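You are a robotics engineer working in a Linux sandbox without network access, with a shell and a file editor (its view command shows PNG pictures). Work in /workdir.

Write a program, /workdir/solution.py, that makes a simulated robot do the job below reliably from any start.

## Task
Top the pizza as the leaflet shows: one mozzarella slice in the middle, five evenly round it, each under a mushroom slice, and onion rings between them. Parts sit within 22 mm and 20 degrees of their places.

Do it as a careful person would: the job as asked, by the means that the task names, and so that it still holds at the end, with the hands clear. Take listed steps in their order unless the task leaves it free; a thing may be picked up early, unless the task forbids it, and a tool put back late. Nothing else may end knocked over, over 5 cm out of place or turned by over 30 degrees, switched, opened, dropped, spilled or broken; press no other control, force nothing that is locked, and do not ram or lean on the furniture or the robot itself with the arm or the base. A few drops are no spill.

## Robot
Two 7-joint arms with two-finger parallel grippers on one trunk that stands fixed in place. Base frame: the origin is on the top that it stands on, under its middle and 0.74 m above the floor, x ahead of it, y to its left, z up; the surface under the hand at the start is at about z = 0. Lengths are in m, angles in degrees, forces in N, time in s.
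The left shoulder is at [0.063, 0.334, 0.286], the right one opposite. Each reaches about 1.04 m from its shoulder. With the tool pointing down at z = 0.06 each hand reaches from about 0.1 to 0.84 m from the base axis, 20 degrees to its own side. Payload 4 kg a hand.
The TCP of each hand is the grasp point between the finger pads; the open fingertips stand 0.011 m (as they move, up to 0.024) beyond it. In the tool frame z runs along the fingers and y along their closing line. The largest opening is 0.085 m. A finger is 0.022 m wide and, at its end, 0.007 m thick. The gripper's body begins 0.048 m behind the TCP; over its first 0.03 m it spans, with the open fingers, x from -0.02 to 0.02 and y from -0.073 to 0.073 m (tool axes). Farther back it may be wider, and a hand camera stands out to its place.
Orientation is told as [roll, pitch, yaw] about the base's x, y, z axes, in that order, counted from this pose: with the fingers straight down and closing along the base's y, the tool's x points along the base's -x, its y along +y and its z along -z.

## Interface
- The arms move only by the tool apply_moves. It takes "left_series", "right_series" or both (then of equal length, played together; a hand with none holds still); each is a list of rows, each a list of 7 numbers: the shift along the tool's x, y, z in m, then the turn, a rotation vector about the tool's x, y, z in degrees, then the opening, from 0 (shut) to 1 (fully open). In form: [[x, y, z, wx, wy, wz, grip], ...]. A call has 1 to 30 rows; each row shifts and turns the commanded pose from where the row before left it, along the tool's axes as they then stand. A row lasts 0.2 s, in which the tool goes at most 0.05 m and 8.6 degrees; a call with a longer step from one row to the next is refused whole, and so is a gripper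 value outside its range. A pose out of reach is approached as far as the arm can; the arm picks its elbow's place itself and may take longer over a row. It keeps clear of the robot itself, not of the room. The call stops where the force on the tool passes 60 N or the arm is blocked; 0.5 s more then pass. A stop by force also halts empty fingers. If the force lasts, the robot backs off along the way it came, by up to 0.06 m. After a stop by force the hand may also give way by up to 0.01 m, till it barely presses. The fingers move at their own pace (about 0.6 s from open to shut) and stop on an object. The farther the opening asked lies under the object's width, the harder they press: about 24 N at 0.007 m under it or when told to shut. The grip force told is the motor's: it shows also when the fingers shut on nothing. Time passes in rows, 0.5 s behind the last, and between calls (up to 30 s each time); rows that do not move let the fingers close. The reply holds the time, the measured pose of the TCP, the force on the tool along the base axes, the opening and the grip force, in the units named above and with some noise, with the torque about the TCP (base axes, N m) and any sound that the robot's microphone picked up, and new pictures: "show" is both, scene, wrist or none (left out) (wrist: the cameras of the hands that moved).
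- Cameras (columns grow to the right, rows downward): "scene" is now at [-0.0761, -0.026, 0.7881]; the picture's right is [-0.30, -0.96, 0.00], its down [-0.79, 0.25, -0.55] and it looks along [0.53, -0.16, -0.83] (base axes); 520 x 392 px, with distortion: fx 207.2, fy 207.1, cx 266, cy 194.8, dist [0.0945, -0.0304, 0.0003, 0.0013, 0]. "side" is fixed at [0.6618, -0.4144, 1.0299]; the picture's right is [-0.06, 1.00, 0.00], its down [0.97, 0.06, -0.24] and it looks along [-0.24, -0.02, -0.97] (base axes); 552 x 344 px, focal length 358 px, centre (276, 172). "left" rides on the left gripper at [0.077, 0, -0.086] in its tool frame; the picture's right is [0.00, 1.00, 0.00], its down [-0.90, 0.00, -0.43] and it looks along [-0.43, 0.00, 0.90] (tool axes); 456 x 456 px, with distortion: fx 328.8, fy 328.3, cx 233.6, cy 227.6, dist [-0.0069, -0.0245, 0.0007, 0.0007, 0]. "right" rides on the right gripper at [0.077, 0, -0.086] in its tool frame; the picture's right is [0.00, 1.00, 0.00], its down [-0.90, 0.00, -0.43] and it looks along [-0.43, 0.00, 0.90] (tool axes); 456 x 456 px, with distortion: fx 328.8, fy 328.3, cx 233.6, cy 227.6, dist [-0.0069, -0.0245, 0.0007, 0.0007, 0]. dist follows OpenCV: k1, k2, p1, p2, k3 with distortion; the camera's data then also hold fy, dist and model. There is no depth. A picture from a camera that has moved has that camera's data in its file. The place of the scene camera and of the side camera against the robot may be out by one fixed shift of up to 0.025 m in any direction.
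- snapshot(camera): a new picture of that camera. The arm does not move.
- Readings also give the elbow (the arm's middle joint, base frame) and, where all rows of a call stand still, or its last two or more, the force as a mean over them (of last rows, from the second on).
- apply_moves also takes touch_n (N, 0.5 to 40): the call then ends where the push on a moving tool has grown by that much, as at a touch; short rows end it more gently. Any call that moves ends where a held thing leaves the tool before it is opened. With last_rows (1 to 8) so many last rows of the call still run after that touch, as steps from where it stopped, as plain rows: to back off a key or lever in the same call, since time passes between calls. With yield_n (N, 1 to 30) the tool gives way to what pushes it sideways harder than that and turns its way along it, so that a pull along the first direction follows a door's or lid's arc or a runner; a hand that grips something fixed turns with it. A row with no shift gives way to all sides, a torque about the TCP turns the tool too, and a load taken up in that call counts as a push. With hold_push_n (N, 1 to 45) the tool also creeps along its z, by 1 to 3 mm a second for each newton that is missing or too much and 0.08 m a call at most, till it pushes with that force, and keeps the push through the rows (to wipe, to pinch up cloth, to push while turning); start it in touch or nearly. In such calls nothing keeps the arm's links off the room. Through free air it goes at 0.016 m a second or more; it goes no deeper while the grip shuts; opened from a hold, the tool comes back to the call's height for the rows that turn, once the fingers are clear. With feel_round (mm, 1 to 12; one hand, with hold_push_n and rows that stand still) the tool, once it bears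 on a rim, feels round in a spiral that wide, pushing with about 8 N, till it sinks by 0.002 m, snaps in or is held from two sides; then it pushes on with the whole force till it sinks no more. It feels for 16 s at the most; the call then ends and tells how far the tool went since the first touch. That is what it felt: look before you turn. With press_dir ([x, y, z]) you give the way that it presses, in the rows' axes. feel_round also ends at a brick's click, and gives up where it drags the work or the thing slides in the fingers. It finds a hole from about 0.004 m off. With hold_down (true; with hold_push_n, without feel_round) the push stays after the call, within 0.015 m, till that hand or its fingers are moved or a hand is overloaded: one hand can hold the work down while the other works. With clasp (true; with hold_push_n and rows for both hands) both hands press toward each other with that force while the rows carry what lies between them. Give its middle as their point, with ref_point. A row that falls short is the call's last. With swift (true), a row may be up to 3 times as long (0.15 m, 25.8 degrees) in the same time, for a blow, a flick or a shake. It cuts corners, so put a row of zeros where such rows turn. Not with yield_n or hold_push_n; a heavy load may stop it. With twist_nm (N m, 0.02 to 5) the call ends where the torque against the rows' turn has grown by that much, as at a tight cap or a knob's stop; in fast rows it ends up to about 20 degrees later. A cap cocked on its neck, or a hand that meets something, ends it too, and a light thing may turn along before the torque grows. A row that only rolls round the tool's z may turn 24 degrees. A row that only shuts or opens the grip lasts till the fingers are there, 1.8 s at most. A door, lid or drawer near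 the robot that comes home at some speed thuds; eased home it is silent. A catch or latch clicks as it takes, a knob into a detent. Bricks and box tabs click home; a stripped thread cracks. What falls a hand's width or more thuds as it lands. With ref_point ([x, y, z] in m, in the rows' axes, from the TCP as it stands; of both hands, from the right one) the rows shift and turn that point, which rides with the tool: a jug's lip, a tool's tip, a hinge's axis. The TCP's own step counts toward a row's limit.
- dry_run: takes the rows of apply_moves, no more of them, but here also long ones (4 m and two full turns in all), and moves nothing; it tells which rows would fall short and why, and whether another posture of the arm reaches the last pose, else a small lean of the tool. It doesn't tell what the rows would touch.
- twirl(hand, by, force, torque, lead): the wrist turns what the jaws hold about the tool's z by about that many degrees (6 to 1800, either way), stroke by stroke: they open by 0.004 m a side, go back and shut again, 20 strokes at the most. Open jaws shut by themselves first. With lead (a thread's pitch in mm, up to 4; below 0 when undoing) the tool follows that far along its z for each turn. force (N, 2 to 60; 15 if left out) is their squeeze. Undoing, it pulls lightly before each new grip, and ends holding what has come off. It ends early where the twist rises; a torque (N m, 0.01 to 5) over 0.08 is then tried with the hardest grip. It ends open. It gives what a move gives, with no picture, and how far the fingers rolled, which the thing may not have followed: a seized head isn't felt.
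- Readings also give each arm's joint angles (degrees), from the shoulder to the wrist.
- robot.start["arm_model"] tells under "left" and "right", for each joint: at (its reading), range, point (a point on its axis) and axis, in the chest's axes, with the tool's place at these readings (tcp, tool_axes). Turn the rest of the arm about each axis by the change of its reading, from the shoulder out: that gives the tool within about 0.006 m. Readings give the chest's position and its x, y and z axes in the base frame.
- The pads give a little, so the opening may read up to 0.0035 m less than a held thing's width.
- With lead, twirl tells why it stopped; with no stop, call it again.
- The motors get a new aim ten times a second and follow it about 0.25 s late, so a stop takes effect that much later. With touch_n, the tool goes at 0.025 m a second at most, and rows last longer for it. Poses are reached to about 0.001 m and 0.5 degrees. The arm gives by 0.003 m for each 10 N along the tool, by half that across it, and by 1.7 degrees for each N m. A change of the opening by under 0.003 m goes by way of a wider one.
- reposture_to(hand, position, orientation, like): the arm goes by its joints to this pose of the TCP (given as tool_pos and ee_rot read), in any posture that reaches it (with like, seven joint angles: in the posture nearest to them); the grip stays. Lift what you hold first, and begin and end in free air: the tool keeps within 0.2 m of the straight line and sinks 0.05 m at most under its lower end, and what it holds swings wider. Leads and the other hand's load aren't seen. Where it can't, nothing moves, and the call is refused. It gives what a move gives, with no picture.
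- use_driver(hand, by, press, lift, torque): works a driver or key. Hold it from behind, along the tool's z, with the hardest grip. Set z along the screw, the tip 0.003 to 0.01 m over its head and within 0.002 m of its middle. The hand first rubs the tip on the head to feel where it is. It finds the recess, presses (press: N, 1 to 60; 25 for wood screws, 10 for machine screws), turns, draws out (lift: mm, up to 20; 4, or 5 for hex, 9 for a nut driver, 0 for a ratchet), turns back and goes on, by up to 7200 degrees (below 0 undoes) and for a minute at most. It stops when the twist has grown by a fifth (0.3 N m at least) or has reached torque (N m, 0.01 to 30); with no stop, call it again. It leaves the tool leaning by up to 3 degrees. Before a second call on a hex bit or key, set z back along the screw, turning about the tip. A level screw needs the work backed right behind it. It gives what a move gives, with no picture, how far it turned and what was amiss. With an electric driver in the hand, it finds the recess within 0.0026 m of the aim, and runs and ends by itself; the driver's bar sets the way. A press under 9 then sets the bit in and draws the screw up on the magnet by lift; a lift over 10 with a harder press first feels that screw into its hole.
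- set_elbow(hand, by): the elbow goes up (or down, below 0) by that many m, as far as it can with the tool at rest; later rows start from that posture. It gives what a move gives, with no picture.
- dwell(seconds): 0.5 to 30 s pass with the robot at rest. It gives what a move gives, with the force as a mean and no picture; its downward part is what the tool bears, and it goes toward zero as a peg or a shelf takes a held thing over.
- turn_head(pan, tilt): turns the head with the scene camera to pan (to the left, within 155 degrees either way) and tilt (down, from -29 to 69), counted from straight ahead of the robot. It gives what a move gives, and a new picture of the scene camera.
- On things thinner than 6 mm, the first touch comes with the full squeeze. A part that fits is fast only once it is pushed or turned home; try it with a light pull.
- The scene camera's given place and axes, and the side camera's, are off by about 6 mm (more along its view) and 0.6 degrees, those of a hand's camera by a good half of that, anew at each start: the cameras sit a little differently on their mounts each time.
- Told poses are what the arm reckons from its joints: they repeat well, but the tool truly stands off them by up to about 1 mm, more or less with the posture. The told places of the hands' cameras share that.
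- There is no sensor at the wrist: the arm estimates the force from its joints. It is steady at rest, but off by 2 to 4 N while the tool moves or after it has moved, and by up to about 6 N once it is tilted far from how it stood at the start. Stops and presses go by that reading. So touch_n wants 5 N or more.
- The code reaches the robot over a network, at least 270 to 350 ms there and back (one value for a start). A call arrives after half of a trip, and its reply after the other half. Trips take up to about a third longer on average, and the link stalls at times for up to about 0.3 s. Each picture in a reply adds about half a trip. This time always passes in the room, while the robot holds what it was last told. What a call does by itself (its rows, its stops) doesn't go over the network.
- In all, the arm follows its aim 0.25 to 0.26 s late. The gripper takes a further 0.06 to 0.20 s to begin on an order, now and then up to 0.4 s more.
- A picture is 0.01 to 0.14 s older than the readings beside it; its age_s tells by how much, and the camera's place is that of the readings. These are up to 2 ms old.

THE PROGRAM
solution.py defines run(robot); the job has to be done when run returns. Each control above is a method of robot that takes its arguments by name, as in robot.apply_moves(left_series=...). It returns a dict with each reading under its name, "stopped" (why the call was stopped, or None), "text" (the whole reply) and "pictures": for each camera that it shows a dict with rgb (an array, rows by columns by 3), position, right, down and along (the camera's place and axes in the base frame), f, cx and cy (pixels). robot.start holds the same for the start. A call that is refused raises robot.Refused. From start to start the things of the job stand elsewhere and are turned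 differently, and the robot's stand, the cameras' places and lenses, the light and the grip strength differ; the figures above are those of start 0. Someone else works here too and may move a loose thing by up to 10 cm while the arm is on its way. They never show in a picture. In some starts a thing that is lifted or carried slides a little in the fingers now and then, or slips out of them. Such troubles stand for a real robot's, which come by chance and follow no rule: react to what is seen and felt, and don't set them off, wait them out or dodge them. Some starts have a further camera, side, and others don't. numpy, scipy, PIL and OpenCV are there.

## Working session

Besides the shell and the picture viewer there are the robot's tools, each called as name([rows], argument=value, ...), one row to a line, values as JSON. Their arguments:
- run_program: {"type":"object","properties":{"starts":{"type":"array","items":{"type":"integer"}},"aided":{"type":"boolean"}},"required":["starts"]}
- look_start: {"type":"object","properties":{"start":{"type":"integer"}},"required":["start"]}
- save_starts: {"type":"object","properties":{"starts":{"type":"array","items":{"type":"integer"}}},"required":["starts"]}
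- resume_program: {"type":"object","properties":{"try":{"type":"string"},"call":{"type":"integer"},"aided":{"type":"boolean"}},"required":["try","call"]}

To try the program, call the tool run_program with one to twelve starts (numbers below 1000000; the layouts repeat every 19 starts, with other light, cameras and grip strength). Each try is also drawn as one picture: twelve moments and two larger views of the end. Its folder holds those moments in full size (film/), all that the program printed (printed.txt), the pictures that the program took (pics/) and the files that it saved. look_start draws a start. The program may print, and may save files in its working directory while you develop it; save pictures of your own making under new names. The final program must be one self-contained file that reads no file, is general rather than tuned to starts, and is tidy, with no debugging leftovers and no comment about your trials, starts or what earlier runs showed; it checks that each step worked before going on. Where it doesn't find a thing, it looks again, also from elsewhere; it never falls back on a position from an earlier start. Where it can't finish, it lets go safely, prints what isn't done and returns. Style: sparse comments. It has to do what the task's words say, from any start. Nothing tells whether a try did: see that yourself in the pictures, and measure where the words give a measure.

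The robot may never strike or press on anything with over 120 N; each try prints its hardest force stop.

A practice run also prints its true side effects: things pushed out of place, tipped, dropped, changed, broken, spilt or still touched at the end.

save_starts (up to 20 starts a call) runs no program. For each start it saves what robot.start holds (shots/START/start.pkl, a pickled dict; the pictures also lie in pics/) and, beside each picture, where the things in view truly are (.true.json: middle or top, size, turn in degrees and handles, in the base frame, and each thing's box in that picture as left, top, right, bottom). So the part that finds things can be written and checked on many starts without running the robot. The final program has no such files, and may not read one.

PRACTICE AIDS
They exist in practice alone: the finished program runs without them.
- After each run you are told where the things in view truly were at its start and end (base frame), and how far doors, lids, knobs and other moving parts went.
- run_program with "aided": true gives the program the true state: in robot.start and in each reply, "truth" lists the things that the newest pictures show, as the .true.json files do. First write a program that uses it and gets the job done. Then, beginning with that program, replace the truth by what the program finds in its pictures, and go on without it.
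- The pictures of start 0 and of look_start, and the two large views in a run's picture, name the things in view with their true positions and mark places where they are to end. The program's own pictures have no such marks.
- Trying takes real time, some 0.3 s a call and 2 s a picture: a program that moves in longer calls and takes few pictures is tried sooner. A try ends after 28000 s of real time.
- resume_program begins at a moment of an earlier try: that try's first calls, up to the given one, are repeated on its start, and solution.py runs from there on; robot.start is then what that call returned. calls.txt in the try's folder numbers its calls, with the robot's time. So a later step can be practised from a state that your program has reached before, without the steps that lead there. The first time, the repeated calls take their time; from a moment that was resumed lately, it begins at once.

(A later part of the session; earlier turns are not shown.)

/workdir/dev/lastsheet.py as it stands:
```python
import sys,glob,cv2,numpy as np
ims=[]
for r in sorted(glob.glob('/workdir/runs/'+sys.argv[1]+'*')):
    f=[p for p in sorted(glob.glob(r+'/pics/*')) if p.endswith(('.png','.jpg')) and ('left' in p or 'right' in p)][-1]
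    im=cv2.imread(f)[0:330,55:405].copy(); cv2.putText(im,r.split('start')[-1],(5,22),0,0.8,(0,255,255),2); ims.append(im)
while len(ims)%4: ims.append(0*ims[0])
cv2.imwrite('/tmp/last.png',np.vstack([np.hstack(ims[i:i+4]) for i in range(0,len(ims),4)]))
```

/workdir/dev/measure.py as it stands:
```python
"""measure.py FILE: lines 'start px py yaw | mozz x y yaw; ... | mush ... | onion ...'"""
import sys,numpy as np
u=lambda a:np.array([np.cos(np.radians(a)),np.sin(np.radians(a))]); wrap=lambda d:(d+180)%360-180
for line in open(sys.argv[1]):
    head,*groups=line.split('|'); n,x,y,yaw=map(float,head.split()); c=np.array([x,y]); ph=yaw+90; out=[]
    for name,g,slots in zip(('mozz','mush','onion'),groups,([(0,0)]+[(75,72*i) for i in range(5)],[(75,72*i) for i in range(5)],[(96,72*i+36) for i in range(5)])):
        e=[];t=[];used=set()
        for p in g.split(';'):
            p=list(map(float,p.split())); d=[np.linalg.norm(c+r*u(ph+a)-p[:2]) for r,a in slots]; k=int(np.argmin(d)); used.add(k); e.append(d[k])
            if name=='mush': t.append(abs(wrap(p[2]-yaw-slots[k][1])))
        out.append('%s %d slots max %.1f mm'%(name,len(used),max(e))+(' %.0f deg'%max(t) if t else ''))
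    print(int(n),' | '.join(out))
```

```bash
cd /workdir && cat > dev/end052.txt <<'E'
167 344 27 -94 | 281 -17 -95;364 99 -92;418 26 -88;343 28 -89;282 68 -88;367 -44 -89 | 282 -18 127;366 -43 -161;418 26 -89;364 98 -17;282 70 55 | 421 82;314 -67;247 26;421 -31
168 370 30 -90 | 447 28 -92;309 74 -94;394 101 -91;369 29 -92;392 -42 -88;310 -13 -91 | 310 -12 126;394 -42 -163;446 29 -91;395 102 -19;311 74 53 | 449 86;343 122;446 -26;340 -61
169 346 27 -88 | 286 -19 -92;368 98 -88;421 27 -87;347 27 -89;286 68 -87;370 -45 -91 | 287 -18 128;370 -43 -161;422 26 -89;368 97 -17;286 70 55 | 251 25;316 117;424 -29;424 85
170 345 34 -89 | 284 -9 -90;369 104 -92;285 79 -85;345 34 -90;419 35 -90;367 -38 -91 | 283 -12 126;369 -38 -162;420 34 -91;369 104 -18;285 77 54 | 424 90;316 -57;249 35;422 -24
171 487 -336 -43 | 475 -409 -45;453 -269 -43;540 -283 -44;481 -337 -44;413 -348 -41;555 -370 -46 | 474 -410 171;553 -370 -117;541 -284 -45;453 -270 27;413 -348 99 | 403 -292;530 -422;502 -242;583 -321
172 346 39 -88 | 283 -5 -95;369 110 -84;421 38 -90;346 37 -89;286 83 -87;369 -32 -91 | 285 -4 126;368 -33 -163;422 38 -90;370 109 -18;286 83 54 | 424 94;316 -52;249 39;422 -18
173 365 29 -89 | 305 -16 -91;387 99 -86;439 27 -88;365 29 -89;305 71 -89;388 -42 -89 | 305 -16 127;388 -43 -161;440 28 -89;388 99 -18;305 73 55 | 336 119;443 85;267 27;442 -29
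174 401 -245 -45 | 391 -319 -43;368 -179 -43;455 -192 -41;405 -243 -45;327 -256 -43;468 -278 -46 | 388 -319 171;469 -277 -117;455 -192 -45;367 -180 27;328 -258 99 | 418 -151;446 -330;317 -203;500 -230
175 417 -247 -45 | 404 -322 -46;383 -181 -44;470 -195 -47;413 -246 -47;343 -259 -45;484 -283 -48 | 405 -321 170;485 -283 -117;472 -196 -45;385 -182 26;344 -259 98 | 349 -315;461 -333;333 -203;513 -235
176 443 -231 -46 | 431 -304 -44;409 -164 -45;495 -177 -48;444 -231 -44;368 -242 -44;509 -265 -49 | 431 -305 171;509 -264 -117;495 -177 -44;409 -165 28;369 -241 99 | 458 -135;375 -299;487 -315;538 -216
177 354 31 -93 | 292 -12 -90;377 103 -89;430 31 -91;355 31 -90;292 76 -88;378 -40 -88 | 294 -11 126;377 -42 -162;429 30 -90;378 102 -18;294 75 54 | 259 30;325 122;433 -25;432 88
178 341 32 -90 | 280 -12 -90;364 103 -92;416 32 -87;341 32 -92;281 76 -88;365 -39 -88 | 281 -14 126;365 -40 -162;416 32 -90;364 102 -18;281 74 54 | 418 89;313 -60;244 32;419 -25
179 354 32 -88 | 296 -14 -91;377 102 -83;430 33 -84;355 32 -88;292 76 -89;377 -40 -89 | 296 -12 127;377 -40 -161;429 33 -89;376 104 -17;291 75 55 | 323 124;431 -23;260 30;326 -60
180 382 -283 -45 | 370 -359 -44;347 -217 -40;436 -230 -42;377 -280 -45;309 -296 -43;450 -319 -46 | 370 -357 171;449 -317 -117;436 -230 -45;349 -217 27;309 -294 100 | 426 -370;298 -239;314 -351;477 -269
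181 400 -176 -45 | 465 -210 -48;451 -124 -43;398 -177 -46;365 -110 -46;387 -251 -44;325 -187 -45 | 387 -248 171;467 -210 -117;454 -122 -45;365 -109 27;327 -187 99 | 495 -160;333 -245;416 -82;445 -261
182 430 -230 -49 | 420 -304 -46;395 -165 -41;484 -178 -42;433 -232 -42;358 -243 -43;497 -263 -47 | 419 -305 172;498 -264 -116;483 -177 -44;394 -164 28;357 -243 100 | 363 -299;475 -317;345 -188;526 -213
183 360 21 -90 | 302 -22 -91;383 94 -93;436 22 -87;361 22 -90;300 65 -88;384 -51 -89 | 300 -23 127;382 -53 -163;436 21 -90;384 95 -18;301 64 55 | 265 23;331 112;439 -35;437 78
184 336 -249 -46 | 324 -322 -43;390 -195 -41;302 -182 -44;401 -284 -43;335 -251 -45;261 -262 -44 | 325 -323 171;404 -283 -116;389 -195 -44;302 -183 28;262 -262 100 | 381 -334;431 -234;250 -208;268 -317
185 404 -250 -44 | 392 -323 -48;370 -183 -43;457 -197 -45;399 -248 -46;331 -261 -43;470 -283 -46 | 392 -324 171;470 -283 -117;457 -197 -45;371 -183 29;331 -260 99 | 336 -317;448 -336;319 -205;499 -235
E
sed -i "s/            if name=='mush': t.append(abs(wrap(p\[2\]-yaw-slots\[k\]\[1\])))/            if len(p)>2: t.append(abs(wrap(p[2]-yaw-slots[k][1]*(name=='mush'))))/" dev/measure.py; python3 dev/measure.py dev/end052.txt; python3 dev/lastsheet.py 052; cp /tmp/last.png /tmp/last52.png; python3 dev/lastsheet.py 053; cmp solution.py runs/053_start185/solution.py && echo same
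```

```text
167 mozz 6 slots max 8.5 mm 6 deg | mush 5 slots max 8.2 mm 5 deg | onion 4 slots max 7.8 mm
168 mozz 6 slots max 2.8 mm 4 deg | mush 5 slots max 2.2 mm 1 deg | onion 4 slots max 2.8 mm
169 mozz 6 slots max 2.6 mm 4 deg | mush 5 slots max 3.8 mm 1 deg | onion 4 slots max 2.8 mm
170 mozz 6 slots max 2.7 mm 4 deg | mush 5 slots max 2.7 mm 2 deg | onion 4 slots max 3.4 mm
171 mozz 6 slots max 6.1 mm 3 deg | mush 5 slots max 4.0 mm 2 deg | onion 4 slots max 4.6 mm
172 mozz 6 slots max 4.5 mm 7 deg | mush 5 slots max 4.0 mm 3 deg | onion 4 slots max 4.9 mm
173 mozz 6 slots max 3.5 mm 3 deg | mush 5 slots max 2.3 mm 1 deg | onion 4 slots max 3.4 mm
174 mozz 6 slots max 4.5 mm 4 deg | mush 5 slots max 2.4 mm 0 deg | onion 4 slots max 4.2 mm
175 mozz 6 slots max 4.1 mm 3 deg | mush 5 slots max 2.8 mm 1 deg | onion 4 slots max 3.2 mm
176 mozz 6 slots max 2.7 mm 3 deg | mush 5 slots max 2.7 mm 2 deg | onion 4 slots max 3.0 mm
177 mozz 6 slots max 4.8 mm 5 deg | mush 5 slots max 3.6 mm 3 deg | onion 4 slots max 6.2 mm
178 mozz 6 slots max 0.9 mm 3 deg | mush 5 slots max 2.2 mm 0 deg | onion 4 slots max 1.8 mm
179 mozz 6 slots max 3.1 mm 5 deg | mush 5 slots max 3.1 mm 1 deg | onion 4 slots max 2.9 mm
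180 mozz 6 slots max 5.8 mm 5 deg | mush 5 slots max 1.3 mm 1 deg | onion 4 slots max 1.6 mm
181 mozz 6 slots max 2.3 mm 3 deg | mush 5 slots max 2.4 mm 0 deg | onion 4 slots max 1.5 mm
182 mozz 6 slots max 7.0 mm 8 deg | mush 5 slots max 7.4 mm 5 deg | onion 4 slots max 8.6 mm
183 mozz 6 slots max 2.9 mm 3 deg | mush 5 slots max 2.9 mm 1 deg | onion 4 slots max 2.2 mm
184 mozz 6 slots max 2.7 mm 5 deg | mush 5 slots max 2.6 mm 2 deg | onion 4 slots max 4.3 mm
185 mozz 6 slots max 5.4 mm 4 deg | mush 5 slots max 3.1 mm 1 deg | onion 4 slots max 3.2 mm
same
```

View /tmp/last52.png

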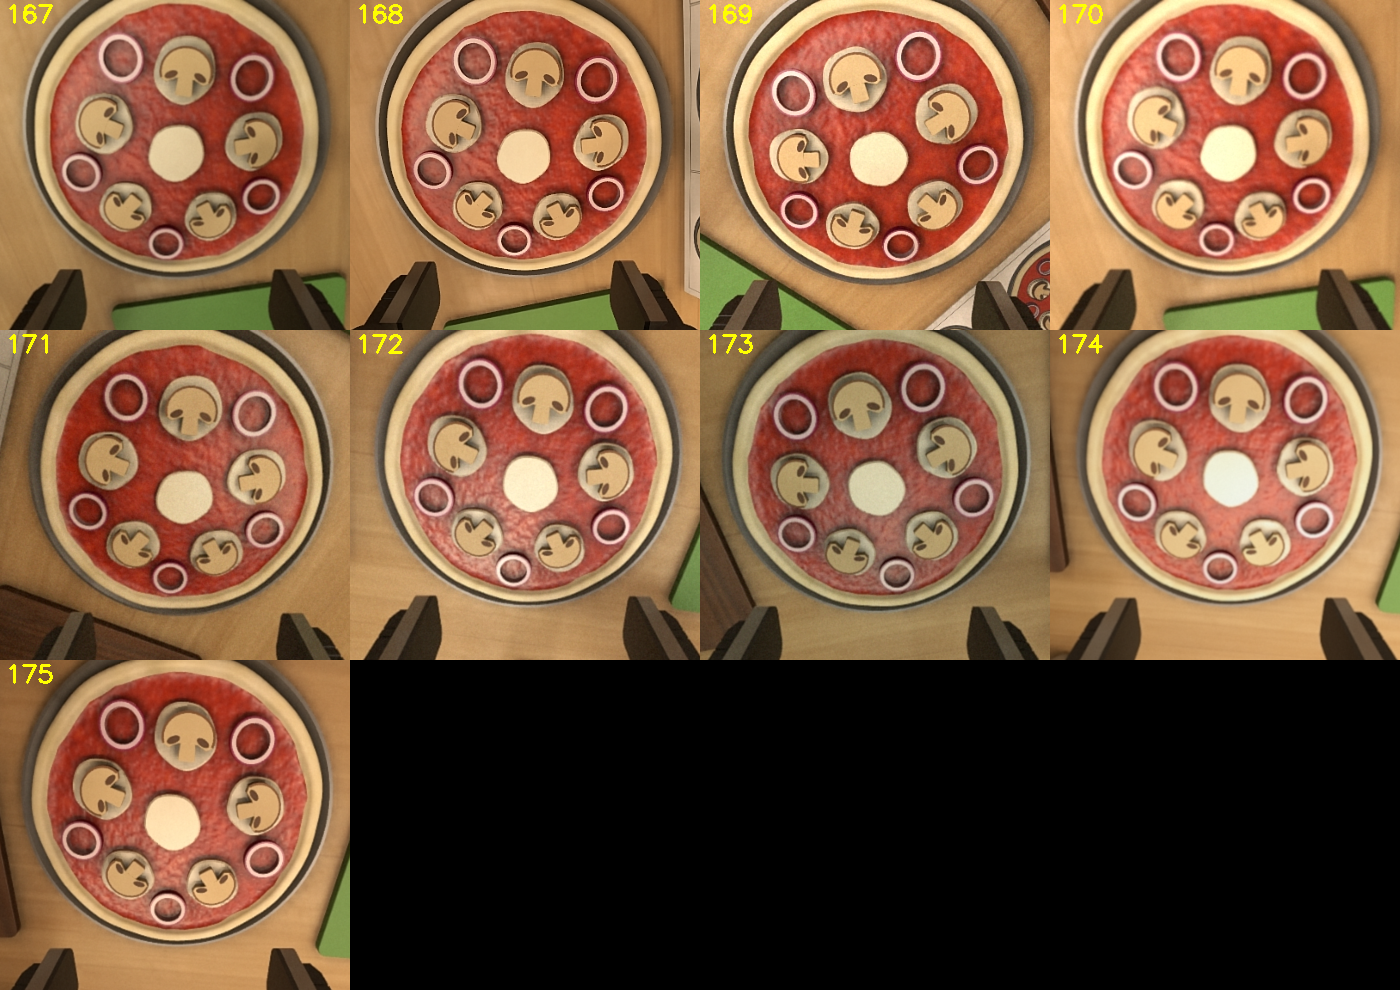

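View /tmp/last.png

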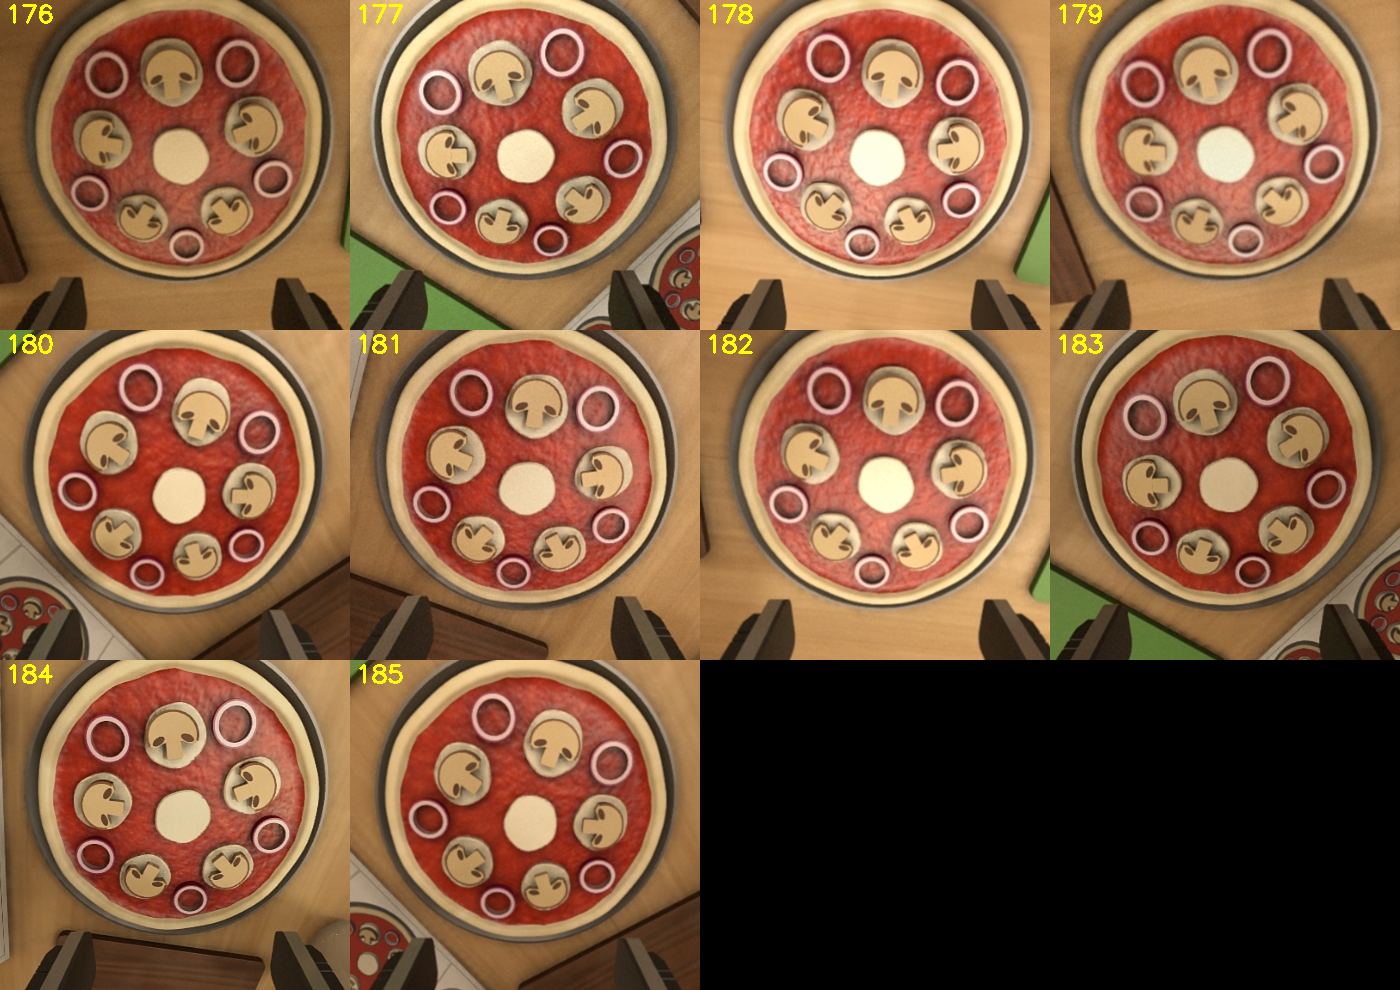

